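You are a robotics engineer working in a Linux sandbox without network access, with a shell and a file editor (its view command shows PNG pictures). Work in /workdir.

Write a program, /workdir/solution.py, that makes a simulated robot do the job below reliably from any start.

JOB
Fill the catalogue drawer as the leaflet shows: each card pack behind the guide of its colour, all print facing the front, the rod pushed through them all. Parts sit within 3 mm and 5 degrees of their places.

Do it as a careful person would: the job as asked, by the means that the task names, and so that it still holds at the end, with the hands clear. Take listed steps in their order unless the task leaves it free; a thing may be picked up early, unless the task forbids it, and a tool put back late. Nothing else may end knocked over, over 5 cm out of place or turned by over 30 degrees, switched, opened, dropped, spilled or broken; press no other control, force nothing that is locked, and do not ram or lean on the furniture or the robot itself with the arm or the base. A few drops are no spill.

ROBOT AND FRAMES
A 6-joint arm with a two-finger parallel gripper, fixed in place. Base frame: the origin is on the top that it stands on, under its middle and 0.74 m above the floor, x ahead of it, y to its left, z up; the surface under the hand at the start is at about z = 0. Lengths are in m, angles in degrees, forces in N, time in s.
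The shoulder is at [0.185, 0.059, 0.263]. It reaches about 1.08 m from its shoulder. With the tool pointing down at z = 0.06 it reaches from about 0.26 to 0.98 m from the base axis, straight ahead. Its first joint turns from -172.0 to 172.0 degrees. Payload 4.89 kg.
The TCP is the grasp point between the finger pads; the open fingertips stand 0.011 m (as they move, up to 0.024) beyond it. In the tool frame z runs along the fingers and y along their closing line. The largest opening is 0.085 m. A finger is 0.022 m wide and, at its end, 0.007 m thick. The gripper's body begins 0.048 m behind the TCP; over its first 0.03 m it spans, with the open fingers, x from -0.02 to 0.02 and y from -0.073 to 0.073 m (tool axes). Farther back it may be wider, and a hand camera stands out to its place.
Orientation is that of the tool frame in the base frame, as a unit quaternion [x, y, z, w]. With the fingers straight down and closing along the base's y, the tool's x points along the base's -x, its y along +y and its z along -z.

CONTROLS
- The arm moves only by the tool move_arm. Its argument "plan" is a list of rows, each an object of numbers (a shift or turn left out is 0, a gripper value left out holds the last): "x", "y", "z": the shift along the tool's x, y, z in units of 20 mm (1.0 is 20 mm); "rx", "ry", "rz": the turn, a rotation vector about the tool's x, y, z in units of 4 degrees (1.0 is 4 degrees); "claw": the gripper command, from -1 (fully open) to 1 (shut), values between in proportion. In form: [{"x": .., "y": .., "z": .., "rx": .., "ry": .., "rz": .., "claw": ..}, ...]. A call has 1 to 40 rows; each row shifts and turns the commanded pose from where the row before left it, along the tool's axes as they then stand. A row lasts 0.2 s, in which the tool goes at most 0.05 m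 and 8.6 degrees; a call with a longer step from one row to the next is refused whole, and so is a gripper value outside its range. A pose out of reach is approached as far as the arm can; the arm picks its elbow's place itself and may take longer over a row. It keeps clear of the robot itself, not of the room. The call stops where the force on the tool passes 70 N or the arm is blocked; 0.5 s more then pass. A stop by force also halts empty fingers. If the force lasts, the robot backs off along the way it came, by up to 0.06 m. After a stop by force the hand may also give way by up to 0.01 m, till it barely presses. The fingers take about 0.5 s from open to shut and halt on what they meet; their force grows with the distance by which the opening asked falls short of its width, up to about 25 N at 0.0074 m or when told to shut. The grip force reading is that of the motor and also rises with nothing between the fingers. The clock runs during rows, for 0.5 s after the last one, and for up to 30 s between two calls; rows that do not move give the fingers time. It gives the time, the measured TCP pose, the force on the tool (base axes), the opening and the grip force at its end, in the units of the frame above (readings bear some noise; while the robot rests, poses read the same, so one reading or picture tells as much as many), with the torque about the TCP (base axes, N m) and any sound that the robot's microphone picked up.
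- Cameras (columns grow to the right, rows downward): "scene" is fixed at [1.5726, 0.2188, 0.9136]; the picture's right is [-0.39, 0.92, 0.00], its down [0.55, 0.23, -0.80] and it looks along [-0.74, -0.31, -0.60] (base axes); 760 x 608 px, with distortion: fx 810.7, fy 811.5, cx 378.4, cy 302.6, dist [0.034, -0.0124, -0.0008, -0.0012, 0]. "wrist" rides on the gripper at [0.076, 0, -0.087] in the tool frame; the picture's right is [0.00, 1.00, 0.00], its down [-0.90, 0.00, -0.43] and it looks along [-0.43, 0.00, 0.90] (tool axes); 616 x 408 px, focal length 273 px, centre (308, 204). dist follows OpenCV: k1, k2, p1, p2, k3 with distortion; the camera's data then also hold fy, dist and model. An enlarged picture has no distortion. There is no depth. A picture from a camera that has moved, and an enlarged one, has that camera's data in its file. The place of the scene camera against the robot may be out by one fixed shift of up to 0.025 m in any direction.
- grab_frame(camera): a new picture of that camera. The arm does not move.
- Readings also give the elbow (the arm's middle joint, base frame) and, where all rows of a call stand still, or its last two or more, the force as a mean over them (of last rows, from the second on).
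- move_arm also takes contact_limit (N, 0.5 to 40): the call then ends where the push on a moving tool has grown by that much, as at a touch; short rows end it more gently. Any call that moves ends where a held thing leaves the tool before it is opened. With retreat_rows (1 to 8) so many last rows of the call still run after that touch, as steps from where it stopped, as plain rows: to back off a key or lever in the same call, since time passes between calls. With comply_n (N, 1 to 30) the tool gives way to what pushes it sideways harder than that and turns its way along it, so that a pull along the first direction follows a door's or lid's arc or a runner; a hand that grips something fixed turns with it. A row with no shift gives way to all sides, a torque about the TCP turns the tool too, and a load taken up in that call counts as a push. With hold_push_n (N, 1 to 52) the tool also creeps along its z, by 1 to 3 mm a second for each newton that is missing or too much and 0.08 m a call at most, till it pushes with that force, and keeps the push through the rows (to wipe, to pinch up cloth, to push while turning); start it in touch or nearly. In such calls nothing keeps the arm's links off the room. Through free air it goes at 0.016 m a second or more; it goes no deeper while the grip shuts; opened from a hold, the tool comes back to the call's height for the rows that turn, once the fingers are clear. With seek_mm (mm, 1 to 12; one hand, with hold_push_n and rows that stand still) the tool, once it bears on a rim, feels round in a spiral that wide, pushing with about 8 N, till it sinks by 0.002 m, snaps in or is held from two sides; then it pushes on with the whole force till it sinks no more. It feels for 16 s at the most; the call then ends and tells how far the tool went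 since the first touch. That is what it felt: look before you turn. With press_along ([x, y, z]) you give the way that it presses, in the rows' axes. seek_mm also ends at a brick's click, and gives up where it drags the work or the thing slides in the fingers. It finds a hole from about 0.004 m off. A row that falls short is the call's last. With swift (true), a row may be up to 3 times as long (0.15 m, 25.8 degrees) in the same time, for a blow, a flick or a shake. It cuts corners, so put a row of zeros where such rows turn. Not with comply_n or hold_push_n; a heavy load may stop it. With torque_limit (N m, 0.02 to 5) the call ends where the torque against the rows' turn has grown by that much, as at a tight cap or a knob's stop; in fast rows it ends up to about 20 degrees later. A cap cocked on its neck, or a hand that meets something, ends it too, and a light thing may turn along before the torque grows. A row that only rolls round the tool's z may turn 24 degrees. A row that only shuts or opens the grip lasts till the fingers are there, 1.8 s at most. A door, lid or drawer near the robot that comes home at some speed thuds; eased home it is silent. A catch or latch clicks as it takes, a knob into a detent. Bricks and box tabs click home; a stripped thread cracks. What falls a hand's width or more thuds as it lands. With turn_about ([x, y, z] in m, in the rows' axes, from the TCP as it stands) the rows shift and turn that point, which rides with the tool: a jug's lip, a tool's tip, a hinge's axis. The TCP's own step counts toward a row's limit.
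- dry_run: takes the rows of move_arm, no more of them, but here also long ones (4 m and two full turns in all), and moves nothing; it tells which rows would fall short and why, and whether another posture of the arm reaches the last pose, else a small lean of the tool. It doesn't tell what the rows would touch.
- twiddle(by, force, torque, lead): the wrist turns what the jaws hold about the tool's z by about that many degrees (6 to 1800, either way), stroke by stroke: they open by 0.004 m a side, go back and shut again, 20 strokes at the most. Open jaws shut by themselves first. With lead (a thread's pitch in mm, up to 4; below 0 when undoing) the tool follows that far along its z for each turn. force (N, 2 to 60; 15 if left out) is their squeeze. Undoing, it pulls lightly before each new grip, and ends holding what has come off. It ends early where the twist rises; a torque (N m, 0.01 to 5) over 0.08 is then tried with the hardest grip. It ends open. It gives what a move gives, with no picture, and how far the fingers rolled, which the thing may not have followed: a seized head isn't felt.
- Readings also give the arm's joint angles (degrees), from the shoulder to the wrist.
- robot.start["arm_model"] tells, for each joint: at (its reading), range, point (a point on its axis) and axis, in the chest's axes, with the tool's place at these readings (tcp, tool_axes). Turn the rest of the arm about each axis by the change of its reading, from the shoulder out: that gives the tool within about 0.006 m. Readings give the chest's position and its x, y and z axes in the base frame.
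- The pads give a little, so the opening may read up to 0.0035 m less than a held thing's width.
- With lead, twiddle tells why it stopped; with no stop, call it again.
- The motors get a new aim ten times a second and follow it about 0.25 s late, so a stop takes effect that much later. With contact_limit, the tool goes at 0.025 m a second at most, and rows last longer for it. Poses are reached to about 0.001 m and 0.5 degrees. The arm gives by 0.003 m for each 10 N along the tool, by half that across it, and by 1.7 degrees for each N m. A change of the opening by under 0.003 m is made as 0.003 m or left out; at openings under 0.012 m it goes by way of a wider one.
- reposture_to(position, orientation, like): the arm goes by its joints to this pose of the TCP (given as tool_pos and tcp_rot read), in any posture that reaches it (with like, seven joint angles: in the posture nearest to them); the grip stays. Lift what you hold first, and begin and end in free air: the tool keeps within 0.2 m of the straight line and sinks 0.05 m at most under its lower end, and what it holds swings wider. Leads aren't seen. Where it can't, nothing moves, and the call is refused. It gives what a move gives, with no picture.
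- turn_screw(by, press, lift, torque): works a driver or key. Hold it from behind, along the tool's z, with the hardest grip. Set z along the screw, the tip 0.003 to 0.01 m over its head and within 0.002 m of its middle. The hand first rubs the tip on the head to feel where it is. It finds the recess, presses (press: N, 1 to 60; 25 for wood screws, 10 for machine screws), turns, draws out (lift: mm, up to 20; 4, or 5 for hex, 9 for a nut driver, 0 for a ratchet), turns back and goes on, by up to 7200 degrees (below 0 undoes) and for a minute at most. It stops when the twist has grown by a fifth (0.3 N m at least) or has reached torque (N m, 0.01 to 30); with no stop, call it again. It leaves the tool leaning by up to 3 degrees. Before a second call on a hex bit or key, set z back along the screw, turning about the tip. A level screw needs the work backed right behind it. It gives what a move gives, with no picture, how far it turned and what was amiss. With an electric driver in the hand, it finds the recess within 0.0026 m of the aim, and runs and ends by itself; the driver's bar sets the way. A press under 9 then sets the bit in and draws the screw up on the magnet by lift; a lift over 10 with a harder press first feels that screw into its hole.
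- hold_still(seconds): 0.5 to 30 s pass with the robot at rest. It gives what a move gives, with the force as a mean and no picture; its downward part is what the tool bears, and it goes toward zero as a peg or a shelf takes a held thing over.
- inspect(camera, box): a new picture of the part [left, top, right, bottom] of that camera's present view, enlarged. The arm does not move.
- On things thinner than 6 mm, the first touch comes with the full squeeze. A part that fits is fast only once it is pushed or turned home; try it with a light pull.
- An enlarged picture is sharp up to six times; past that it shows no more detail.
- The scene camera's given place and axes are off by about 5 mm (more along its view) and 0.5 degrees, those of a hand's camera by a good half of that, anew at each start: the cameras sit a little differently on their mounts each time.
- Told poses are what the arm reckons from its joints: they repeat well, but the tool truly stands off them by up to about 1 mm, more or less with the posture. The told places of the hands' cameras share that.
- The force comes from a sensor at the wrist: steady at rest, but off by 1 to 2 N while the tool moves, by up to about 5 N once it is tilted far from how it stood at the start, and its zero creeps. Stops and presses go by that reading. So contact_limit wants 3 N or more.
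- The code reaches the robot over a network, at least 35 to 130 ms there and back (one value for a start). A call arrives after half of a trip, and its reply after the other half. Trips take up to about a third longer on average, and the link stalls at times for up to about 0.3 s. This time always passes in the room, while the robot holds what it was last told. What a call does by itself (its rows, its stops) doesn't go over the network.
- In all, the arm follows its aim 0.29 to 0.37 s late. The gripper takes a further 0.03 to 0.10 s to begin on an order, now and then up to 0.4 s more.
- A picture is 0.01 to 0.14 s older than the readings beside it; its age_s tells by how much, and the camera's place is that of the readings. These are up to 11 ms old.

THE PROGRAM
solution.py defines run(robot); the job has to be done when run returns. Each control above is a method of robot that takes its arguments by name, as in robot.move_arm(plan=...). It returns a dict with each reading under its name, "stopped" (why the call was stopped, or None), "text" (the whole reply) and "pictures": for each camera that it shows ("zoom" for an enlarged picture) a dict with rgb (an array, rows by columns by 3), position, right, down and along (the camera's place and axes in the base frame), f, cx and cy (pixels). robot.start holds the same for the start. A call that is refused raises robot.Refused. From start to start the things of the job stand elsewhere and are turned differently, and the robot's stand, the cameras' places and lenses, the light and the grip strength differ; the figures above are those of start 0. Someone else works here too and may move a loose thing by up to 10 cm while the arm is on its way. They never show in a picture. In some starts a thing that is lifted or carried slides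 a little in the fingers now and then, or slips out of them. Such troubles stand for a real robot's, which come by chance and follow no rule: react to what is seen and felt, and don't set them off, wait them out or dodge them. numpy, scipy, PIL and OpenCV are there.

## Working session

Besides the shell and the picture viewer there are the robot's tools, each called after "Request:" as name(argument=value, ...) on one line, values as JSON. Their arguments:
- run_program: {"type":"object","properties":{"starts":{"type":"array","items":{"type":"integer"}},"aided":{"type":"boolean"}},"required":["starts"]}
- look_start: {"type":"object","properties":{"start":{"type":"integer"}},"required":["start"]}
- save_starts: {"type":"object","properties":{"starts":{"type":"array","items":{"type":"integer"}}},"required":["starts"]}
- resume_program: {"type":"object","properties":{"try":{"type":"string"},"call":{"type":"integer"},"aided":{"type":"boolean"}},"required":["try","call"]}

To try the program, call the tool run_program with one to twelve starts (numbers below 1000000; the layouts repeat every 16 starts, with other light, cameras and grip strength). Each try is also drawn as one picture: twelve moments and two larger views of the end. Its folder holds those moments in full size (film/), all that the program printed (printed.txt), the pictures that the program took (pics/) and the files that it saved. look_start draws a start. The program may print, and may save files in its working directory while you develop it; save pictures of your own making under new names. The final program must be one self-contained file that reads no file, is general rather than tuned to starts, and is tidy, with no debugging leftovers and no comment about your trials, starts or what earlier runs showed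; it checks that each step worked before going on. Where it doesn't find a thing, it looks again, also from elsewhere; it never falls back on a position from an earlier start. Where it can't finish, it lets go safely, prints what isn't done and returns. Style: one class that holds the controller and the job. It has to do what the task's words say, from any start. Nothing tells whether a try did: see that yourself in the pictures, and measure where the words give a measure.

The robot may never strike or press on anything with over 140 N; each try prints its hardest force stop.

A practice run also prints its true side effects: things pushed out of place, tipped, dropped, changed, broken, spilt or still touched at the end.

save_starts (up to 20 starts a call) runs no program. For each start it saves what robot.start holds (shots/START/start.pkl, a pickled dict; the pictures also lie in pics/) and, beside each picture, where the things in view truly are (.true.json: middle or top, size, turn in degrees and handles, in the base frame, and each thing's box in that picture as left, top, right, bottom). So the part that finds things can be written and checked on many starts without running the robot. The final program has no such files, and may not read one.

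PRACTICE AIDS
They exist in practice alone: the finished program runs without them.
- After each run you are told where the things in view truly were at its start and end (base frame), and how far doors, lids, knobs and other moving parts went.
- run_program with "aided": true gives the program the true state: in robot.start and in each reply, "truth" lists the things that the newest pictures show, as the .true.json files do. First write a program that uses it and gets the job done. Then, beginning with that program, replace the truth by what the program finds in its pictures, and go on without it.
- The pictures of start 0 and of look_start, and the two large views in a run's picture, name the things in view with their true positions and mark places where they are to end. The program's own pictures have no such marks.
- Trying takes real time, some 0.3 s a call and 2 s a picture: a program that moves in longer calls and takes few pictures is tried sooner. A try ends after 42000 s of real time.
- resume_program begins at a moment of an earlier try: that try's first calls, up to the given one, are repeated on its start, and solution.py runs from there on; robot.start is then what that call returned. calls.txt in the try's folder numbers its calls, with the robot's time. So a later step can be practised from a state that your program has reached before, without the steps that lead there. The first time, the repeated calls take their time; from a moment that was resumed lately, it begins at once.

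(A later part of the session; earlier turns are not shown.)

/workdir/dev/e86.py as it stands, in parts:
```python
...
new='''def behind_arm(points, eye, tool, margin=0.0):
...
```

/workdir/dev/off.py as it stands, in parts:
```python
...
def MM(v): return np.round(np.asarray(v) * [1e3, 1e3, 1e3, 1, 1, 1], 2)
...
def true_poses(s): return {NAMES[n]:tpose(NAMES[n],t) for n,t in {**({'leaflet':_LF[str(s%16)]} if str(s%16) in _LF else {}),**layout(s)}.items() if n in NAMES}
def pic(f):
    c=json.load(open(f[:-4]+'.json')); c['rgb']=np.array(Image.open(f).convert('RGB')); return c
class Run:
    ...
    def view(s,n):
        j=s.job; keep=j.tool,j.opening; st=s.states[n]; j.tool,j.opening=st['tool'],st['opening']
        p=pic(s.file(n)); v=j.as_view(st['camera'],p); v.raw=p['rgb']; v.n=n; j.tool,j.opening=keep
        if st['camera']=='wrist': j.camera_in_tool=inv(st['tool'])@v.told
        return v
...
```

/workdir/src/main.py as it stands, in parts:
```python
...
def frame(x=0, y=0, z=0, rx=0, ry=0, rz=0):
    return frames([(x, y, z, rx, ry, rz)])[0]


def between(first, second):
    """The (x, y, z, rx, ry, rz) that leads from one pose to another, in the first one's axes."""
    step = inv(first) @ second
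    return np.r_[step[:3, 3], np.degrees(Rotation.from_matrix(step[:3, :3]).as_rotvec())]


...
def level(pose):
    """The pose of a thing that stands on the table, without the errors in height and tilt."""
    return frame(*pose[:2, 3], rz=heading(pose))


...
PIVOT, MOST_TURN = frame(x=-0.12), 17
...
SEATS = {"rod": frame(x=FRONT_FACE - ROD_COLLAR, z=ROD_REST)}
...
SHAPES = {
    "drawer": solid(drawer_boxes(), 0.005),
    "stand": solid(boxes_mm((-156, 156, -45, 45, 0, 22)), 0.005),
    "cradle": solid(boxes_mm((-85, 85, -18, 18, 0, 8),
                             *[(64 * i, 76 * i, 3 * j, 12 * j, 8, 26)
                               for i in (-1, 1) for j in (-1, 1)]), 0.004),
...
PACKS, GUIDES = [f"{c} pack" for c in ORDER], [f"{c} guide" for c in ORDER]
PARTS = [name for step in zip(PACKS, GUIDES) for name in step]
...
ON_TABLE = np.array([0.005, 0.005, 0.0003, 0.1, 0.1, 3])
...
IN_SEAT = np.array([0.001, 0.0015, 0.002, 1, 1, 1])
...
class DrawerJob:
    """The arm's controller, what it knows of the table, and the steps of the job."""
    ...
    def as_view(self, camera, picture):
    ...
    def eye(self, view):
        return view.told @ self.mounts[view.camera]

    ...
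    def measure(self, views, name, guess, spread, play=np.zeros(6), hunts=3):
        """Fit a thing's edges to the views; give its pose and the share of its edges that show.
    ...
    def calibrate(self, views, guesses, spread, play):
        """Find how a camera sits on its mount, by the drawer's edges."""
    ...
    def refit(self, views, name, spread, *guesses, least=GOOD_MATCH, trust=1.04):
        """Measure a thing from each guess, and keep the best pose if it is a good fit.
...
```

```bash
cd /workdir; sed -n 430,842p src/a.py
```

```text
    count = np.ceil(2 * max(span * scale.mean(), 2)) + 2
    steps = 0.5 * np.arange(-count, count + 1)
    line = pixels[:, None] + steps[:, None] * normals[:, None]
    profile = sum(sample(view.image, line + d * tangents[:, None]) for d in (-1.5, 0, 1.5)) / 3
    contrast = norm(profile[:, 2:] - profile[:, :-2], axis=2)
    before, peak, after = contrast[:, :-2], contrast[:, 1:-1], contrast[:, 2:]
    fine = np.clip(0.25 * (before - after) / np.minimum(before - 2 * peak + after, -1e-6), -1, 1)
    plane = np.c_[normals, -(normals * (pixels - view.centre)).sum(1) / view.focal]
    own = plane @ to_camera[:3, :3]
    slopes = np.c_[own, np.radians(np.cross(starts, own)),
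                   -plane, np.radians(np.cross(plane, local))] * scale[:, None]
    clarity = ((peak >= after) & (peak > before)) * np.clip(peak / 6 - 0.5, 0, 1)
    return SimpleNamespace(steps=steps[2:-2], places=steps[2:-2] + fine, scale=scale.mean(),
                           clarity=clarity, slopes=slopes, pieces=np.arange(len(starts)))


def importance(scans, free):
    """Each piece's share in fixing the pose: a short end may count as much as a long side."""
    slopes = [scan.slopes * free / scan.scale / 0.001 for scan in scans]
    every = np.concatenate(slopes)
    doubt = inv(every.T @ every / len(every) + 0.3 * np.eye(12))
    shares = [(part @ doubt * part).sum(1) + 0.5 for part in slopes]
    return [part / sum(map(np.sum, shares)) for part in shares]


def settle(scans, free, total):
    """A robust least-squares step onto the nearest edges, and the share that lie on one."""
    normal, pull, match = np.eye(12), -total, 0.0
    for scan, share in zip(scans, importance(scans, free)):
        best = scan.pieces, (scan.clarity / (1 + (2 * scan.places / scan.steps[0]) ** 2)).argmax(1)
        offsets, clarity = scan.places[best], scan.clarity[best]
        noise = np.hypot(0.4, 0.00015 * scan.scale)
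        match += share @ (clarity * np.exp(-0.5 * (offsets / (noise + 0.0005 * scan.scale)) ** 2))
        weights = clarity / (1 + (offsets / noise / 2) ** 2) ** 2 * min(1, 40 / len(offsets))
        slopes = scan.slopes * free / noise
        normal = normal + slopes.T @ (weights[:, None] * slopes)
        pull = pull + slopes.T @ (weights * offsets / noise)
    return np.linalg.solve(normal, pull), match


def balanced(rgb, grey):
    """The picture in units of the grey, with overexposed white kept white."""
    colours, glare = rgb / grey, np.clip((rgb - 225) / 20, 0, 1)
    return colours + glare * (1.05 * colours.max(2, keepdims=True) - colours)


def colour_map(view, grey, name, shade):
    """How well each pixel has a thing's colour (0 to 1); NaN on the robot's dark parts.

    A pixel that is only too dark gets the value of shade.
    """
    hue, saturation, value = cv2.split(cv2.cvtColor(balanced(view.rgb, grey), cv2.COLOR_RGB2HSV))
    middle, tolerance, least, most, dark, bright = COLOURS[name]
    margin = np.minimum.reduce([(tolerance - abs((hue - middle + 180) % 360 - 180)) / 6,
                                (saturation - least) / 0.08, (most - saturation) / 0.08,
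                                np.maximum((value - dark) / (bright - dark), shade) - 0.5])
    if name == "leaflet":
        margin = cv2.morphologyEx(margin, cv2.MORPH_CLOSE, np.ones((65, 65)))
    if name == "rod":
        margin = cv2.dilate(margin, np.ones((7, 7)))
    return np.where((value < 0.55) & (saturation < 0.25), np.nan, np.clip(margin + 0.5, 0, 1))


class DrawerJob:
    """The arm's controller, what it knows of the table, and the steps of the job."""

    def __init__(self, robot):
        self.robot = robot
        self.random = np.random.default_rng(0)
        self.held = None
        self.grasp = None
        self.in_hand = None
        self.taken_from = None
        self.pace = 0.045
        self.read(robot.start)
        self.aim = self.tool
        self.mounts = {"wrist": np.eye(4), "scene": np.eye(4)}
        self.lenses = {name: self.as_view(name, robot.start["pictures"][name])
                       for name in self.mounts}
        self.camera_in_tool = inv(self.tool) @ self.lenses["wrist"].told
        scene = self.lenses["scene"].told
        self.middle = scene[:2, 3] + scene[:2, 2] * (0.05 - scene[2, 3]) / scene[2, 2]
        self.grey = {}
        self.poses = {}
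        self.leaflet = None
        self.table = None
        self.seated = []
        self.frontward = None
        self.drawer_turned = 0
        self.last_seen = {}
        self.threaded = 0.0

    # ------------------------------------------------------------------------------- motion

    def read(self, reply):
        self.tool = np.eye(4)
        self.tool[:3, :3] = Rotation.from_quat(reply["tcp_rot"]).as_matrix()
        self.tool[:3, 3] = reply["tool_pos"]
        self.opening = reply["gripper_width"]
        self.force = np.array(reply["wrist_force"])
        self.stopped = reply.get("stopped")
        if self.held:
            self.poses[self.held] = self.tool @ self.in_hand
            width = width_at(self.held, inv(self.in_hand))
            if self.opening < max(0.4 * width, width - 0.007):
                name, self.held = self.held, None
                self.lose(name, "slipped out of the fingers")

    def lose(self, name, how="isn't where it was"):
        """Forget where a thing is, so that it is searched for, and break off the step."""
        if name in self.poses:
            self.last_seen[name] = self.poses.pop(name)
        raise RuntimeError(f"the {name} {how}")

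    def follow(self, path, **options):
        """Run through the poses; tell whether the arm got to the end without a stop."""
        for begin in range(0, len(path), 39):
            poses = np.array([self.aim, *path[begin:begin + 39]])
            rows = [between(a, b) / [0.02, 0.02, 0.02, 4, 4, 4] for a, b in zip(poses, poses[1:])]
            plan = [dict(zip(("x", "y", "z", "rx", "ry", "rz"), map(float, row))) for row in rows]
            reply = self.robot.move_arm(plan=plan + [{"x": 0.0}], **options)
            self.read(reply)
            self.aim = poses[-1]
            miss = between(self.aim, self.tool)
            if self.stopped or norm(miss[:3]) > 0.008 or norm(miss[3:]) > 3:
                line = np.concatenate([sweep(a, b, 0.0005) for a, b in zip(poses, poses[1:])])
                apart = line - self.tool
                off = norm(apart[:, :3, 3], axis=1) + norm(apart, axis=(1, 2)) / 20
                self.aim = line[off.argmin()] if off.min() < 0.0025 else self.tool
                return False
            # The commanded pose isn't told: let its estimate drift toward the readings.
            if norm(self.force) < 5:
                self.aim = self.aim @ frame(*0.1 * miss)
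        return True

    def move(self, goal, pace=0.045, **options):
        return self.follow(sweep(self.aim, goal, pace), **options)

    def feel(self, legs, limit=4):
        """Go through (pose, pace) legs, ending at a touch; tell whether nothing was touched."""
        starts = [self.aim] + [pose for pose, _ in legs]
        path = np.concatenate([sweep(a, b, pace) for a, (b, pace) in zip(starts, legs)])
        return self.follow(path, contact_limit=limit)

    def grip(self, opening):
        self.read(self.robot.move_arm(plan=[{"claw": float(np.clip(1 - opening / 0.0425, -1, 1))}]))

    def obstacles(self, ignore=()):
        found = [(np.eye(4), ROBOT_BOXES)]
        if self.leaflet is not None:
            found += [(self.leaflet @ PAGE, LEAFLET_BOXES), (self.table, WALL_BOXES)]
            found += [(self.table, SHAPES["table"].boxes)] * ("table" not in ignore)
        return found + [(pose, SHAPES[name].boxes[:6]) for name, pose in self.poses.items()
                        if name != self.held and name not in ignore]

    def room(self, points, ignore=()):
        """Distance from each point to the nearest known thing."""
        return np.min([box_distance(apply(inv(pose), points), boxes)
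                       for pose, boxes in self.obstacles(ignore)], axis=0)

    def clearance(self, poses, ignore=(), opening=None, bare=False):
        """For each tool pose, the room left round the wrist, the hand and what it holds."""
        opening = self.opening if opening is None else opening
        fingers = [(x, side * (opening / 2 + r), fingertip(opening) - back, r)
                   for side in (-1, 1) for x in (-0.007, 0.007) for back, r in FINGER_SPHERES]
        spheres = np.r_[HAND_SPHERES, fingers]
        if self.held and not bare:
            outline = SHAPES[self.held].starts
            outline = outline[::len(outline) // 45]
            spheres = np.r_[spheres, np.c_[apply(self.in_hand, outline[:, :3]), abs(outline[:, 3])]]
        centres = np.concatenate([apply_all(poses, spheres[:, :3]), posture(poses).spheres], axis=1)
        return (self.room(centres, ignore) - np.r_[spheres[:, 3], [0.05] * 5]).min(1)

    def route(self, goal):
        """A short path to the goal that keeps clear of what is known."""
        def through(detours):
            stops = [self.aim] + [frame(*shift) @ line[int(share * (len(line) - 1))]
                                  for share, shift in zip((0.15, 0.5, 0.85), detours)] + [goal]
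            return list(zip(stops, stops[1:]))

        def rate(legs):
            poses = np.concatenate([sweep(a, b, 0.015) for a, b in legs])
            gaps, excess = self.clearance(poses), overreach(poses[len(poses) // 10:])
            length = norm(np.diff(poses[:, :3, 3], axis=0), axis=1).sum()
            cost = length + excess + 0.3 * (np.maximum(1 - gaps / 0.02, 0) ** 3).sum()
            return (cost + 1, -1) if excess else (cost, gaps.min())

        line = sweep(self.aim, goal, 0.01)
        stops = [upright(end) for end in (self.aim, goal) if end[2, 2] > -0.5]
        ways = [[(self.aim, goal)]] + [[(self.aim, stop), (stop, goal)] for stop in stops]
        (cost, gap), best = min(((rate(way), way) for way in ways), key=lambda rated: rated[0])
        detours = np.zeros((3, 3))
        wanted = min(0.018, self.clearance(np.array([self.aim, goal])).min() - 0.002)
        for trial in range(400):
            if gap >= wanted and trial % 80 == 0:
                break
            shake = self.random.normal(size=(3, 3)) + self.random.normal(size=3)
            other = detours + shake * self.random.choice([0.008, 0.02, 0.05])
            other[:, 2] = abs(other[:, 2])
            rating = rate(through(other))
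            if rating[0] < cost:
                (cost, gap), best, detours = rating, through(other), other
        if gap < min(wanted, 0.001):
            raise RuntimeError("there is no clear way for the arm")
        pace = self.pace * (0.78 if self.held else 1)
        return np.concatenate([sweep(a, b, pace) for a, b in best])

    def travel(self, goal, exactly=True):
        """Go to the goal; once the arm has met something unforeseen, it goes slowly for good."""
        arrived = self.follow(self.route(goal))
        if self.stopped:
            self.pace = 0.01
            raise RuntimeError("the arm was stopped on its way")
        if exactly and not arrived:
            raise RuntimeError("the arm fell short of its goal")

    def rise(self, height, pace=0.02):
        """Go straight up till the TCP is at that height, drawing in where the reach ends."""
        goal = raised(self.aim, max(height - self.aim[2, 3], 0))
        return self.move(self.within_reach(goal), pace)

    @staticmethod
    def within_reach(pose):
        """The pose, shifted over the table as far as the first joint and the elbow need."""
        x, y, _ = 0.004 * unit((pose[:3, 3] - SHOULDER) * [1, 1, 0])
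        for _ in range(100):
            joints = posture(pose[None])
            if not 18 < joints.elbow[0] < 157:
                pose = frame(*np.sign(joints.elbow - 90) * [x, y]) @ pose
            elif joints.first[0] < -105.5:
                pose = frame(-y, x) @ pose
            else:
                break
        return pose

    # --------------------------------------------------------------------------- perception

    def as_view(self, camera, picture):
        told = np.eye(4)
        axes = np.array([picture["right"], picture["down"], picture["along"]]).T
        told[:3, :3] = Rotation.from_matrix(axes).as_matrix()
        told[:3, 3] = picture["position"]
        rgb = cv2.GaussianBlur(np.asarray(picture["rgb"], np.float32), (0, 0), 0.7)
        return SimpleNamespace(camera=camera, told=told, focal=picture["f"], rgb=rgb,
                               centre=np.array([picture["cx"], picture["cy"]]) - 0.5,
                               size=np.array(rgb.shape[1::-1]), image=16 * np.sqrt(rgb + 10),
                               tool=self.tool, hand=hand_boxes(self.opening))

    def eye(self, view):
        return view.told @ self.mounts[view.camera]

    def wide_view(self):
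        return self.as_view("wrist", self.robot.grab_frame(camera="wrist")["pictures"]["wrist"])

    def close_view(self, camera, points, margin=0.015):
        """An enlarged picture that takes in the points."""
        lens = self.lenses[camera]
        told = lens.told if camera == "scene" else self.tool @ self.camera_in_tool
        local = apply(inv(told @ self.mounts[camera]), points)
        pixels = np.clip(project(lens, local), 0, lens.size)
        extent = np.ptp(pixels, axis=0) + 2 * margin * lens.focal / abs(local[:, 2].mean())
        half = lens.size / 2 * np.clip((extent / lens.size).max(), 1 / 6, 0.98)
        middle = np.clip((pixels.min(0) + pixels.max(0)) / 2, half, lens.size - half)
        box = [int(round(v)) for v in (*middle - half, *middle + half)]
        return self.as_view(camera, self.robot.inspect(camera=camera, box=box)["pictures"]["zoom"])

    def outline(self, name):
        return apply(self.poses[name], corners(SHAPES[name].bounds))

    def with_riders(self, name, pose):
        """The poses of a thing and, if it is the drawer, of the parts that sit in it."""
        riders = self.seated if name == "drawer" else ()
        return {name: pose, **{part: pose @ SEATS[part] for part in riders}}

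    def hidden(self, view, points, poses):
        """Which points the robot or the known things cover, with some things at other poses."""
        middle, eye = points.sum(0) / max(len(points), 1), self.eye(view)[:3, 3]
        covers = [(view.tool, view.hand), (np.eye(4), ROBOT_BOXES)]
        covers += [(pose, SHAPES[name].boxes) for name, pose in {**self.poses, **poses}.items()
                   if name in poses or norm(pose[:2, 3] - middle[:2]) < 0.35]
        return behind(points, eye, covers) | behind_arm(points, eye, view.tool)

    def visible_edges(self, view, name, pose):
        """Both ends of the pieces of a thing's edges that the view shows, in the thing's frame."""
        shape, to_camera = SHAPES[name], inv(self.eye(view)) @ pose
        aside = unit(np.cross([1, 0, 0], inv(to_camera)[:3, 3]))
        starts, ends = (p[:, :3] + p[:, 3:] * aside for p in (shape.starts, shape.ends))
        local = apply(to_camera, starts)
        slant = norm(np.cross(unit(local), unit(apply(to_camera, ends) - local)), axis=1)
        shown = in_picture(view, project(view, local), 4) & (slant > 0.35)
        if name in GUIDES:
            # On a thin board, inner edges are easily taken for its outline: leave them out.
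            shown &= box_distance(apply(inv(to_camera), 1.002 * local), shape.boxes) > 0
        shown[shown] = ~self.hidden(view, apply(pose, starts[shown]), self.with_riders(name, pose))
        return starts[shown], ends[shown]

    def scan(self, views, edges, pose, span):
        return [scan_edges(view, inv(self.eye(view)) @ pose, starts, ends, span)
                for view, (starts, ends) in zip(views, edges) if len(starts)]

    def hunt(self, scans, free, total):
        """Of many random changes, in units of free, the one that brings most edges near edges."""
        changes = self.random.normal(size=(3000, 12)) * np.linspace(0, 2, 3000)[:, None] ** 0.5
        gaps = [distance_transform_edt(scan.clarity < 0.6, sampling=(1e4, 0.5)) for scan in scans]
        typical = np.mean([norm(scan.slopes * free, axis=1).mean() / scan.scale for scan in scans])
        for tolerance in np.geomspace(0.0008 + 0.25 * typical, 0.0005, 7):
            score = -0.003 * ((total + changes) ** 2).sum(1)
            for scan, gap, share in zip(scans, gaps, importance(scans, free)):
                merit = np.exp(-0.5 * (gap / scan.scale / tolerance) ** 2)
                merit -= 0.5 * merit.mean(1, keepdims=True)
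                step = np.rint(2 * (changes @ (scan.slopes * free).T - scan.steps[0])).astype(int)
                score += merit[scan.pieces, np.clip(step, 0, len(scan.steps) - 1)] @ share
            best = changes[np.argsort(-score)[:50]]
            leaps = np.where(self.random.random((1500, 12)) < 0.1, 2, 0.7 * tolerance / typical)
            changes = np.repeat(best, 30, axis=0) + self.random.normal(size=(1500, 12)) * leaps
        return best[0]

    def measure(self, views, name, guess, spread, play=np.zeros(6), hunts=3):
        """Fit a thing's edges to the views; give its pose and the share of its edges that show.

        spread tells how far each of the pose's six numbers may be off. With play, which tells
        the same of the camera on its mount, that is fitted too.
        """
        free, total = np.r_[spread, play], np.zeros(12)
        free[3] *= name != "rod"
        camera, pose, match = views[0].camera, guess, 0.0
        for span in [None] * hunts + [0.0015] + [0.001] * 4:
            if span != 0.001:
                edges = [self.visible_edges(view, name, pose) for view in views]
            scans = self.scan(views, edges, pose, span or 0.01 + 3.5 * free[[0, 1, 2, 6]].max())
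            if not scans:
                return guess, 0.0
            if span is None:
                step = self.hunt(scans, free, total)
            else:
                step, match = settle(scans, free, total)
            total += step
            pose = pose @ frame(*(free * step)[:6])
            self.mounts[camera] = self.mounts[camera] @ frame(*(free * step)[6:])
        return pose, match

    def covered(self, view, covers, arm_too=False):
        """For each pixel, whether one of the covers stands in front of the table (0 to 1)."""
        pixels = (np.moveaxis(np.mgrid[:60, :80][::-1], 0, -1) + 0.5) / [80, 60] * view.size
        eye, slants = self.eye(view), (pixels.reshape(-1, 2) - view.centre) / view.focal
        rays = slants @ eye[:3, :2].T + eye[:3, 2]
        points = eye[:3, 3] - rays * eye[2, 3] / np.minimum(rays[:, 2:], -0.2)
        hidden = behind(points, eye[:3, 3], covers)
        if arm_too:
            hidden |= behind_arm(points, eye[:3, 3], view.tool, 0.03)
        return cv2.resize(hidden.reshape(60, 80).astype(float), view.size)

    def colour_maps(self, views, name, shaded=False):
        """A colour map of each view, with NaN on the arm and, for white things, on the leaflet.

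        White in the shade is as grey as the table: it counts only where that can't show.
        """
        known = [(pose, SHAPES[key].boxes) for key, pose in self.poses.items()]
        page = [(self.leaflet @ PAGE, 1.08 * LEAFLET_BOXES)] if "white" in name else []
        maps = []
        for view in views:
            shade = 0.8 * self.covered(view, known) if shaded else 0
            values = colour_map(view, self.grey[view.camera], name, shade)
            maps.append(np.where(self.covered(view, page, arm_too=True) > 0, np.nan, values))
        return maps

    def colours_at(self, views, maps, points):
        """The colour maps' values at the points: one layer for each view, NaN where unseen."""
        layers = []
        for view, values in zip(views, maps):
            pixels = project(view, apply(inv(self.eye(view)), points))
            column, row = np.moveaxis(np.clip(pixels + 0.5, 0, view.size - 1).astype(int), -1, 0)
            layers.append(np.where(in_picture(view, pixels, 0), values[row, column], np.nan))
        return np.array(layers)

    def coloured(self, views, maps, points):
        layers = self.colours_at(views, maps, points)
        return np.nansum(layers, axis=0) / (np.isfinite(layers).sum(0) + 0.05)

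    def search(self, views, name, middle, extent):
        """Where on the table a face of the thing's colour is, with other colours round it."""
        def vacant(points):
            return np.all([box_distance(apply(inv(pose), points), boxes) > 0.005
                           for pose, boxes in others], axis=0)

        def rate(places):
            poses = frames(places) @ frame(*-face.middle[:2])
            ring = np.fmin.reduce(self.colours_at(views, maps, apply_all(poses, face.ring)))
            inside = self.coloured(views, maps, apply_all(poses, face.inside)).mean(1)
            inside *= vacant(places[:, :3] + face.middle * [0, 0, 1])
            outward = (poses[:, :2, 1] * unit(places[:, :2] - self.middle)).sum(1)
            turned_away = (name == "leaflet") & ((outward < 0.7) | ((places[:, 5] + 15) % 90 > 30))
            return inside - np.nan_to_num(ring, nan=0.5).mean(1) - turned_away

        face, maps = PATCHES[name.split()[-1]], self.colour_maps(views, name)
        others = [(pose, SHAPES[key].bounds[None] * [1, 1, 4])
                  for key, pose in self.poses.items() if key != name]
        if self.leaflet is not None and name != "leaflet":
            others += [(self.leaflet @ PAGE, LEAFLET_BOXES), (self.table, OFF_TABLE)]
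        axes = [np.arange(c - e, c + e, face.cell) for c, e in zip(middle, extent)]
        cells = np.array(list(itertools.product(*axes, face.middle[2:])))
        merit = self.coloured(views, maps, cells) * vacant(cells)
        cells = cells[np.argsort(-merit)[:np.clip((merit > 0.45).sum(), 1, 1500)]]
        places = np.array([(x, y, 0, 0, 0, yaw) for x, y, _ in cells for yaw in range(0, 360, 10)])
        scores = np.concatenate([rate(part) for part in np.array_split(places, 12)])
        for size in np.outer([1, 0.7, 0.45, 0.3], [face.cell, face.cell, 0, 0, 0, 5]):
            best = scores.reshape(-1, 36).argmax(1) + np.arange(0, len(scores), 36)
            best = best[np.argsort(-scores[best])[:50]]
            steps = self.random.normal(size=(len(best), 36, 6)) * size
            steps[:, 0] = 0
            places = (places[best, None] + steps).reshape(-1, 6)
            scores = rate(places)
        return frame(*places[scores.argmax()]) @ frame(*-face.middle[:2]), scores.max()
```

```bash
cd /workdir; cat dev/mk.sh; cat dev/off.py; cat dev/ed.py; ls dev; ls runs/088_start312 runs/088_start312/pics | tail -30; cat dev/chk2.py
```

```text
#!/bin/sh
# mk.sh [experiment file]: dev build of solution.py
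cd /workdir; cat src/[a-z].py > src/main.py; cat src/main.py dev/debug.py $1 > solution.py; python3 -m py_compile solution.py
import sys,os,glob,json,pickle,numpy as np,cv2,importlib.util
os.system('cd /workdir; cat src/[a-z].py > src/main.py')
sys.path[:0]=['/workdir/src','/workdir/dev']
from main import *
import main
from PIL import Image
from truth import layout
np.set_printoptions(suppress=True,linewidth=220,precision=2)
NAMES = {"catalogue drawer": "drawer", "brass drawer rod": "rod", "rod cradle": "cradle", "slotted stand": "stand", "leaflet": "leaflet"}
for _c in ORDER: NAMES[_c + " card pack"] = _c + " pack"; NAMES[_c + " guide board"] = _c + " guide"
def MM(v): return np.round(np.asarray(v) * [1e3, 1e3, 1e3, 1, 1, 1], 2)
def tpose(name,t):
    p=frame(*t['centre'],rz=t['yaw'])
    if name=='leaflet': p=p@frame(y=-0.021)
    if name=='leaflet' or name in('drawer','stand','cradle') or ('pack' in name and t['centre'][2]<0.04): p[2,3]=0; return p
    return p@frame(z=-SHAPES[name].bounds.mean(0)[2])
_LF=json.load(open('/workdir/dev/leaflets.json'))
def true_poses(s): return {NAMES[n]:tpose(NAMES[n],t) for n,t in {**({'leaflet':_LF[str(s%16)]} if str(s%16) in _LF else {}),**layout(s)}.items() if n in NAMES}
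def pic(f):
    c=json.load(open(f[:-4]+'.json')); c['rgb']=np.array(Image.open(f).convert('RGB')); return c
class Run:
    def __init__(s,d):
        s.d=d=glob.glob(f'/workdir/runs/{d}')[0]; s.start=int(d.split('start')[-1].split('_')[0])
        s.states={st['n']:st for st in pickle.load(open(d+'/states.pkl','rb'))}
        s.job=j=DrawerJob.__new__(DrawerJob); j.random=np.random.default_rng(0); j.pace=.045; j.stopped=None
        s.at(min(s.states))
        j.lenses={c:j.as_view(c,pic(sorted(glob.glob(f'{d}/pics/*_{c}.png'))[0])) for c in('wrist','scene')}
        s.true=true_poses(s.start)
    def at(s,n):
        for k,v in s.states[n].items():
            if k not in('n','camera','T'): setattr(s.job,k,v.copy() if hasattr(v,'copy') else v)
        s.T=s.states[n]['T']; return s.job
    def file(s,n):
        fs=sorted(glob.glob(f'{s.d}/pics/*.png'),key=lambda f:int(os.path.basename(f).split('_')[0]))
        return fs[len(fs)-len(s.states)+sorted(s.states).index(n)]
    def view(s,n):
        j=s.job; keep=j.tool,j.opening; st=s.states[n]; j.tool,j.opening=st['tool'],st['opening']
        p=pic(s.file(n)); v=j.as_view(st['camera'],p); v.raw=p['rgb']; v.n=n; j.tool,j.opening=keep
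        if st['camera']=='wrist': j.camera_in_tool=inv(st['tool'])@v.told
        return v
    def views(s,*ns): return [s.view(n) for n in ns]
def overlay(j,v,items=()):
    im=np.ascontiguousarray(v.raw.copy())
    for name,pose in items:
        a,b=j.visible_edges(v,name,pose)
        for p in project(v,apply(inv(j.eye(v))@pose,a)): cv2.circle(im,tuple(int(x) for x in np.round(p*16)),14,(0,255,255),-1,cv2.LINE_AA,4)
    return im
def show(ims,cols=2,out='/tmp/o.png',scale=1):
    h=max(i.shape[0] for i in ims);w=max(i.shape[1] for i in ims);rows=-(-len(ims)//cols)
    W=np.zeros((h*rows,w*cols,3),np.uint8)
    for k,i in enumerate(ims): W[k//cols*h:k//cols*h+i.shape[0],k%cols*w:k%cols*w+i.shape[1]]=i
    if scale!=1: W=cv2.resize(W,None,fx=scale,fy=scale,interpolation=cv2.INTER_AREA)
    Image.fromarray(W).save(out)
def sub(f,*pairs):
    f='/workdir/src/'+f+'.py'; s=open(f).read()
    for a,b in pairs:
        assert s.count(a)==1,(f,a,s.count(a))
        s=s.replace(a,b)
    open(f,'w').write(s)
def method(f,name,text):
    """replace a whole method"""
    import re
    f='/workdir/src/'+f+'.py'; s=open(f).read()
    a=s.index('    def '+name+'('); m=re.search(r'\n\n(    (def |@|# --)|\ndef )',s[a:]); b=a+m.start()+1 if m else len(s)
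    open(f,'w').write(s[:a]+text.strip('\n')+'\n'+s[b:] if text else s[:a-1]+s[b:])
b.sh
base0.py
chk.py
chk2.py
d2.py
debug.py
drops.py
e85.py
e86.py
e87.py
e88.py
ed.py
fall.py
fall.sh
fallen.pkl
fit0.py
gs.py
knobs.py
leaf.py
leaflets.json
lg.sh
mk.sh
mont.py
mover.py
off.py
offs.py
r1.py
r2.py
r3.py
r4.py
r5.py
r6.py
r7.py
res.py
rodfall.py
rodl.sh
rods.pkl
rodtilt.py
slides.py
solution_v70.py
solution_v84.py
solution_v87.py
t.py
t10.py
t11.py
t12.py
t13.py
t14.py
t3.py
t4.py
t5.py
t6.py
t7.py
t8.py
t9.py
tr.sh
tri.py
truth.py
turns.py
when.py
x1.py
x10.py
x11.py
x12.py
x13.py
x14.py
x15.py
x16.py
x17.py
x18.py
x19.py
x2.py
x20.py
x21.py
x22.py
x23.py
x3.py
x4.py
x5.py
x6.py
x7.py
x8.py
x9.py
411_zoom.json
411_zoom.png
412_zoom.json
412_zoom.png
415_zoom.json
415_zoom.png
423_zoom.json
423_zoom.png
425_zoom.json
425_zoom.png
426_zoom.json
426_zoom.png
438_zoom.json
438_zoom.png
440_zoom.json
440_zoom.png
441_zoom.json
441_zoom.png
451_zoom.json
451_zoom.png
453_zoom.json
453_zoom.png
454_zoom.json
454_zoom.png
456_zoom.json
456_zoom.png
459_zoom.json
459_zoom.png
460_zoom.json
460_zoom.png
# compact input: start  dx dy yaw  then x y (mm) of green pack, green guide, pink pack ... orange guide
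import sys,numpy as np
for l in sys.stdin:
    v=list(map(float,l.split()))
    if not v: continue
    c=np.array(v[1:3]); P=np.array(v[4:]).reshape(12,2); x=np.array([[-93+33*k,-76.5+33*k] for k in range(5,-1,-1)]).ravel()
    a=np.radians(v[3]); R=np.array([[np.cos(a),np.sin(a)],[-np.sin(a),np.cos(a)]])
    o=(P-c)@R.T-np.c_[x,0*x]; n=np.linalg.norm(o,axis=1)
    print(int(v[0]),'worst pack %.1f'%n[::2].max(),np.round(o[::2][n[::2].argmax()],1),'worst guide %.1f'%n[1::2].max())
```

```bash
cd /workdir; python3 -c "
from PIL import Image
import numpy as np
ims=[Image.open(f'runs/088_start312/pics/{n}_zoom.png').convert('RGB') for n in (456,459,460)]
print([i.size for i in ims])
W=Image.new('RGB',(ims[0].width+ims[1].width,ims[0].height+ims[2].height))
W.paste(ims[0],(0,0));W.paste(ims[1],(ims[0].width,0));W.paste(ims[2],(0,ims[0].height));W.save('/tmp/o.png')"; cat dev/debug.py | head -120
```

```text
[(616, 408), (616, 408), (760, 607)]


# ======================= development only =======================
import time as _time, pickle as _pickle, traceback as _tb
np.set_printoptions(suppress=True, linewidth=220, precision=2)
_LOG = open('log.txt', 'w')
def P(*a): print(*a, file=_LOG, flush=True)
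_NAMES = {"catalogue drawer": "drawer", "brass drawer rod": "rod", "rod cradle": "cradle", "slotted stand": "stand", "leaflet": "leaflet"}
for _c in ORDER: _NAMES[_c + " card pack"] = _c + " pack"; _NAMES[_c + " guide board"] = _c + " guide"
def MM(v): return np.round(np.asarray(v) * [1e3, 1e3, 1e3, 1, 1, 1], 2)
class Spy:
    def __init__(s, r): s.r = r; s.start = r.start; s.Refused = r.Refused; s.T = {}; s.n = 0; s.clock = 0; s.take(r.start)
    def take(s, d):
        for t in d.get('truth', None) or []:
            if t['name'] in _NAMES: s.T[_NAMES[t['name']]] = t
        s.clock = d.get('clock', s.clock)
    def __getattr__(s, k):
        def f(**kw):
            s.n += 1
            d = getattr(s.r, k)(**kw); s.take(d); s.last = d
            if k == 'move_arm':
                extra = {a: b for a, b in d.items() if 'sound' in a or 'heard' in a}
                P(f"  #{s.n} t={s.clock:.0f} move {len(kw['plan'])} {({a: b for a, b in kw.items() if a != 'plan'} or '')} p={np.round(np.array(d['tool_pos'])*1e3,1)} w={d['gripper_width']*1e3:.1f} F={d['wrist_force']} M={d['moment']}", d['stopped'] or '', extra or '', ' '.join(l for l in d['text'].splitlines() if 'short' in l or 'reach' in l or 'hear' in l or 'thud' in l)[:250])
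            return d
        return f
class Dev(DrawerJob):
    def __init__(s, robot):
        s.states = []
        spy = Spy(robot)
        if len(robot.start.get('pictures', {})) < 2:
            spy.start = dict(robot.start, pictures={c: robot.grab_frame(camera=c)['pictures'][c] for c in ('scene', 'wrist')})
            if 'tool_pos' not in spy.start: spy.start = dict(robot.hold_still(seconds=0.5), pictures=spy.start['pictures'])
        super().__init__(spy)
        if 'RESUME' in globals():
            import base64
            st = _pickle.loads(base64.b64decode(RESUME))
            if isinstance(st, list): st = min(st, key=lambda q: norm(q['tool'] - s.tool))
            for k, v in st.items():
                if k == 'T': spy.T = v
                elif k not in ('n', 'camera', 'tool', 'opening'): setattr(s, k, v)
            if s.table is None and s.leaflet is not None: s.table = frame(*s.leaflet[:2, 3], rz=90 * round(heading(s.leaflet) / 90))
    def err(s, name, pose):
        t = s.robot.T.get(name)
        if t is None: return ''
        c = apply(pose, SHAPES[name].bounds.mean(0) * [0, 0, 1]) if name != 'leaflet' else apply(pose, [0, .021, .133])
        return f"ERR {np.round((c - t['centre']) * 1e3, 1)} yaw {(heading(pose) - t['yaw'] + 180) % 360 - 180:.1f} tilt {t.get('tilt')}"
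    def state(s):
        return dict(mounts=dict(s.mounts), poses=dict(s.poses), leaflet=s.leaflet, table=s.table, last_seen=dict(s.last_seen), grey=dict(s.grey), seated=list(s.seated), held=s.held, in_hand=s.in_hand, tool=s.tool, opening=s.opening, middle=s.middle, aim=s.aim, frontward=s.frontward, drawer_turned=s.drawer_turned, grasp=s.grasp, taken_from=s.taken_from, threaded=getattr(s, 'threaded', 0))
    def as_view(s, camera, picture):
        v = super().as_view(camera, picture); v.n = s.robot.n
        if hasattr(s, 'threaded'):
            s.states.append(dict(s.state(), n=v.n, camera=camera, T=dict(s.robot.T)))
            _pickle.dump(s.states, open('states.pkl', 'wb'))
        return v
    def measure(s, views, name, guess, *a, **k):
        t = _time.process_time(); pose, match = super().measure(views, name, guess, *a, **k)
        P(f"measure{'0' if k.get('hunts') == 0 else ''} {name} pics {[v.n for v in views]} match {match:.2f} moved {MM(between(guess, pose))} {s.err(name, pose)} cpu {_time.process_time() - t:.1f}")
        return pose, match
    def search(s, views, name, *a, **k):
        t = _time.process_time(); pose, score = super().search(views, name, *a, **k)
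        P(f"search {name} score {score:.2f} at {pose[:3, 3] * 1e3} {s.err(name, pose)} cpu {_time.process_time() - t:.1f}")
        return pose, score
    def search_fallen(s, views, name, *a, **k):
        t = _time.process_time(); r = super().search_fallen(views, name, *a, **k)
        P(f"search_fallen {name} n {len(r)} {s.err(name, r[0]) if r else ''} cpu {_time.process_time() - t:.1f}")
        return r
    def calibrate(s, views, *a):
        t = _time.process_time(); m = super().calibrate(views, *a)
        P(f"calibrate {views[0].camera} pics {[v.n for v in views]} mount {MM(between(np.eye(4), s.mounts[views[0].camera]))} {s.err('drawer', s.poses['drawer'])} cpu {_time.process_time() - t:.1f}")
        return m
    def facing(s, views, name, pose):
        inks = [[round(float(s.ink(v, name, p)), 2) for v in views] for p in (pose, pose @ ABOUT)]
        P('ink', name, inks)
        pose = super().facing(views, name, pose); P('facing', name, s.err(name, pose)); return pose
    def check_hold(s, *a, **k):
        r = super().check_hold(*a, **k)
        P('HOLD', s.held, 'tool in part', MM(between(DOWN if s.in_hand[0, 0] > 0 else ABOUT @ DOWN, inv(s.in_hand))), 'vs seat', MM(between(s.poses['drawer'] @ SEATS[s.held], s.poses[s.held])))
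        return r
    def feel(s, *a, **k):
        r = super().feel(*a, **k)
        if s.held and 'drawer' in s.poses: P('    feel', r, 'vs seat', MM(between(s.poses['drawer'] @ SEATS[s.held], s.poses[s.held])))
        return r
    def sits_right(s, views, name, *a):
        r = super().sits_right(views, name, *a)
        m = frame(*SHAPES[name].bounds.mean(0))
        P('SITS', name, r, MM(between(s.poses['drawer'] @ SEATS[name] @ m, s.poses[name] @ m)) if name in s.poses else '')
        if name != 'rod' and name in s.poses: P('  back ink', [round(float(s.ink(v, name, s.poses[name] @ ABOUT)), 2) for v in views])
        return r
    def close_on(s, name, g):
        P('CLOSE', name, apply(g, (0, 0, FINGERTIP)) * 1e3, 'along', g[:3, 2], 'dir', np.sign(g[0, 0])); return super().close_on(name, g)
    def choose_grasp(s, name):
        g = super().choose_grasp(name)
        if g is not None: P('GRASP', name, apply(g, (0, 0, FINGERTIP)) * 1e3, 'tilt', np.degrees(np.arcsin(g[0, 2])).round(), 'dir', np.sign(g[0, 0]))
        return g
def _trace(k):
    def f(s, *a, **kw):
        P(f"> {k} {[x for x in a if isinstance(x, (str, float, int, np.integer))]} (after call {s.robot.n})")
        try: r = getattr(DrawerJob, k)(s, *a, **kw)
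        except Exception as e: P(f"! {k}: {e!r}"); raise
        if isinstance(r, (bool, np.bool_, float)): P(f"< {k} {r}")
        return r
    setattr(Dev, k, f)
for _k in "plan_ahead survey get_bearings locate locate_pack locate_guides locate_rod pick file_part lower_pack lower_guide release let_go in_place clear_way thread_rod nudge set_aside stand_up turn_drawer enter_grooves start_rod take_rod show_rod check_all enter_hole gauge_rod advance_rod locate_guide push_rod_home locate_drawer locate_fallen lay_at_edge drag_clear locate_table_edge fit_fallen take_part return_rod push_knob".split():
    if hasattr(DrawerJob, _k): _trace(_k)
def run(robot):
    job = Dev(robot)
    try: experiment(job)
    except Exception: P(_tb.format_exc()); print(_tb.format_exc()[-100:])
    T = job.robot.T
    if 'drawer' in T:
        D = frame(*T['drawer']['centre'][:2], rz=T['drawer']['yaw']); offs = {}
        if 'drawer' in job.poses and abs(between(D, job.poses['drawer'])[5]) < 1: D = frame(*D[:2, 3], rz=heading(job.poses['drawer']))
        for n in SEATS:
            if n in T: offs[n] = MM(between(D @ SEATS[n] @ frame(*SHAPES[n].bounds.mean(0) * [0, 0, 1]), frame(*T[n]['centre'], rz=T[n]['yaw'])))[[0, 1, 2, 5]]
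        for n in offs:
            if norm(offs[n][:3]) < 50 or n in job.seated: P('TRUE', n, offs[n])
        w = max(offs, key=lambda n: norm(offs[n][:3])); P('WORST', w, offs[w], 'yaw', max(abs(o[3]) for o in offs.values()))
def experiment(job): job.run()
```

View /tmp/o.png

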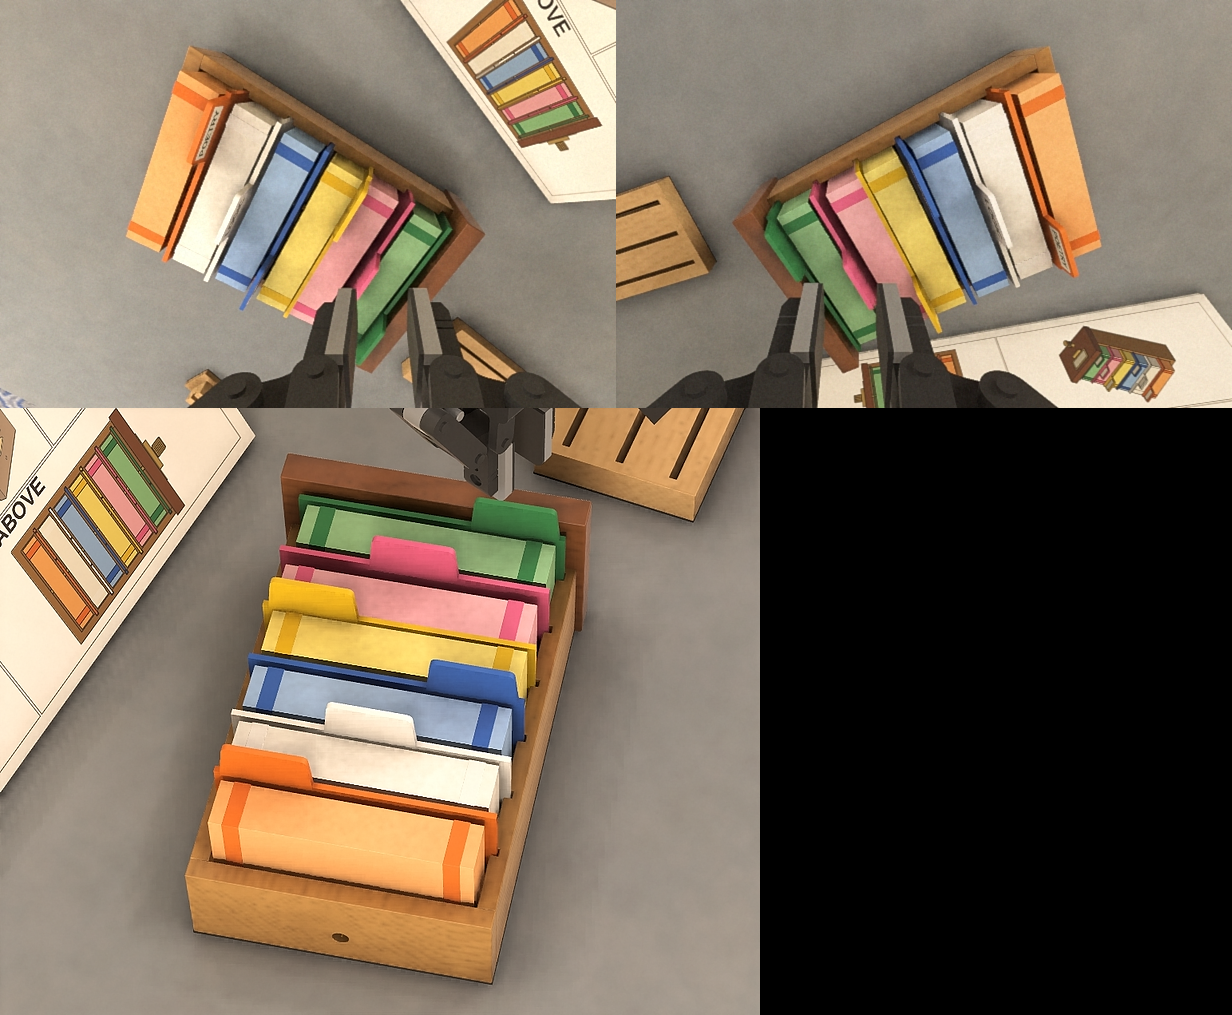

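```bash
cd /workdir; ls runs/088_start312/pics | grep png | head -20; head -30 runs/088_start312/calls.txt | cut -c1-150; ls runs/088_start312
```

```text
000_scene.png
000_wrist.png
005_wrist.png
007_wrist.png
010_wrist.png
012_wrist.png
013_zoom.png
016_zoom.png
018_zoom.png
021_zoom.png
023_zoom.png
024_zoom.png
028_zoom.png
030_zoom.png
034_zoom.png
036_zoom.png
039_zoom.png
042_zoom.png
046_zoom.png
056_zoom.png
1 1.1 s move_arm
2 2.0 s move_arm
3 5.2 s move_arm
4 5.3 s grab_frame
5 8.6 s move_arm
6 8.7 s grab_frame
7 13.8 s move_arm
8 14.0 s grab_frame
9 16.9 s move_arm
10 17.1 s grab_frame
11 17.2 s inspect
12 20.1 s move_arm
13 20.3 s inspect
14 23.3 s move_arm
15 23.4 s inspect
16 25.3 s move_arm
17 25.4 s inspect
18 28.8 s move_arm
19 28.9 s inspect
20 36.7 s inspect
21 44.9 s move_arm
22 45.0 s inspect
23 49.8 s move_arm
24 50.0 s inspect
25 55.5 s move_arm
26 55.6 s inspect
27 60.4 s move_arm
28 60.7 s inspect
29 63.6 s move_arm
30 63.7 s inspect
calls.txt
film
film.png
pics
printed.txt
solution.py
```

```bash
cd /workdir/dev; cat > t15.py <<'E'
from off import *
import types
d='/workdir/runs/088_start312/pics/'
j=DrawerJob.__new__(DrawerJob); j.random=np.random.default_rng(0); j.held=None; j.seated=[]; j.poses={}; j.leaflet=None
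j.mounts={'wrist':np.eye(4),'scene':np.eye(4)}; j.grey={}
r=Run(sorted(os.path.basename(os.path.dirname(f)) for f in glob.glob('/workdir/runs/*/states.pkl'))[-1]); r.view([n for n in r.states if r.states[n]['camera']=='wrist'][0]); cit=r.job.camera_in_tool
j.tool=np.eye(4)
def V(n,cam,op):
    j.opening=op; p=pic(glob.glob(d+f'{n:03d}_*.png')[0])
    if cam=='wrist': j.tool=j.as_view(cam,p).told@inv(cit)
    v=j.as_view(cam,p); v.raw=p['rgb']; return v
T=true_poses(312%16)
vs=[V(n,'wrist',.085) for n in (16,18,21,23)]
j.calibrate(vs,[T['drawer']]*3,ON_TABLE,0.003); j.calibrate([V(24,'scene',.085)],3*[j.poses['drawer']],np.zeros(6),0.016)
print(MM(between(T['drawer'],j.poses['drawer'])))
j.seated=[*PARTS,'rod']
vs=[V(456,'wrist',.02),V(459,'wrist',.02),V(460,'scene',.02)]
g=max((j.measure(vs,'drawer',level(j.poses['drawer'])@PIVOT@frame(rz=t)@inv(PIVOT),1.5*ON_TABLE) for t in range(-18,19,4)),key=lambda f:f[1])
print(g[1],MM(between(T['drawer'],g[0])))
j.refit(vs[:2],'drawer',1.5*ON_TABLE,level(g[0]))
pickle.dump((j.__dict__,vs),open('/tmp/j312.pkl','wb'))
for name in PACKS:
    seat=j.poses['drawer']@SEATS[name]; m=frame(*SHAPES[name].bounds.mean(0))
    for y,h in ((0,0),(0,3),(.0035,0),(-.0035,0),(.0035,3),(-.0035,3)):
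        p,mt=j.measure(vs,name,seat@frame(y=y),IN_SEAT,hunts=h)
        print(name,y,h,round(mt,2),MM(between(seat@m,p@m)))
E
python3 t15.py
```

```text
[-0.75 -0.8   0.02 -0.01  0.   -0.41]
0.8488946930723662 [ 0.21  2.99  0.3  -0.09  0.06  1.16]
orange pack 0 0 0.83 [-0.17  0.58  0.15  0.86  0.25 -0.1 ]
orange pack 0 3 0.83 [-0.17  0.58  0.16  0.84  0.24 -0.09]
orange pack 0.0035 0 0.23 [-0.38  3.09  0.02  0.13  0.43  0.75]
orange pack -0.0035 0 0.28 [-0.25 -1.91 -0.1   0.14  0.4  -0.74]
orange pack 0.0035 3 0.84 [-0.2   0.8   0.17  1.21  0.27 -0.12]
orange pack -0.0035 3 0.83 [-0.17  0.39  0.14  0.54  0.25 -0.08]
white pack 0 0 0.94 [-0.17 -0.33  0.23  0.51  0.17 -0.29]
white pack 0 3 0.94 [-0.19 -0.37  0.23  0.45  0.18 -0.29]
white pack 0.0035 0 0.44 [-0.36  2.97 -0.1   1.31  0.36 -0.08]
white pack -0.0035 0 0.33 [-0.34 -3.69 -0.07  0.05  0.34 -0.12]
white pack 0.0035 3 0.94 [-0.25 -0.11  0.24  0.87  0.17 -0.33]
white pack -0.0035 3 0.94 [-0.17 -0.58  0.23  0.12  0.18 -0.28]
blue pack 0 0 0.93 [ 0.18 -0.5   0.12 -0.1   0.21 -0.25]
blue pack 0 3 0.93 [ 0.16 -0.59  0.04 -0.15  0.31 -0.35]
blue pack 0.0035 0 0.47 [0.03 3.   0.   0.71 0.37 0.04]
blue pack -0.0035 0 0.34 [ 0.18 -3.2  -0.18 -0.05  0.32 -0.36]
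blue pack 0.0035 3 0.93 [ 0.16 -0.52  0.05 -0.04  0.29 -0.34]
blue pack -0.0035 3 0.93 [ 0.18 -0.72  0.08 -0.4   0.26 -0.3 ]
yellow pack 0 0 0.94 [-0.56 -0.87  0.39 -0.03  0.15  0.23]
yellow pack 0 3 0.93 [-0.58 -0.88  0.38 -0.04  0.16  0.22]
yellow pack 0.0035 0 0.35 [-0.4   4.15 -0.26 -0.14  0.28 -0.96]
yellow pack -0.0035 0 0.4 [-0.52 -2.84 -0.29 -0.35  0.37  0.54]
yellow pack 0.0035 3 0.93 [-0.61 -0.72  0.41  0.2   0.19  0.22]
yellow pack -0.0035 3 0.93 [-0.56 -1.04  0.38 -0.29  0.14  0.23]
pink pack 0 0 0.49 [ 0.39  0.81  0.96 -0.11 -0.21  0.05]
pink pack 0 3 0.97 [-0.07  2.94 -0.69 -0.12  0.57 -0.35]
pink pack 0.0035 0 0.98 [-0.08  3.36 -0.59  0.55  0.56 -0.35]
pink pack -0.0035 0 0.32 [ 0.18 -3.1  -1.02  0.08  0.18 -0.88]
pink pack 0.0035 3 0.98 [-0.07  3.36 -0.59  0.54  0.56 -0.35]
pink pack -0.0035 3 0.97 [-0.05  2.49 -0.8  -0.83  0.56 -0.34]
green pack 0 0 0.88 [-1.05 -1.43  0.02 -0.63  0.06 -0.34]
green pack 0 3 0.93 [-1.59 -1.65 -0.24 -0.74  0.36 -0.56]
green pack 0.0035 0 0.28 [-0.16  3.01  0.09 -0.24 -0.87 -0.16]
green pack -0.0035 0 0.45 [-0.56 -3.8  -1.16  0.25 -0.65  0.29]
green pack 0.0035 3 0.92 [-1.58 -1.49 -0.19 -0.53  0.33 -0.53]
green pack -0.0035 3 0.93 [-1.59 -1.81 -0.25 -0.99  0.36 -0.55]
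```

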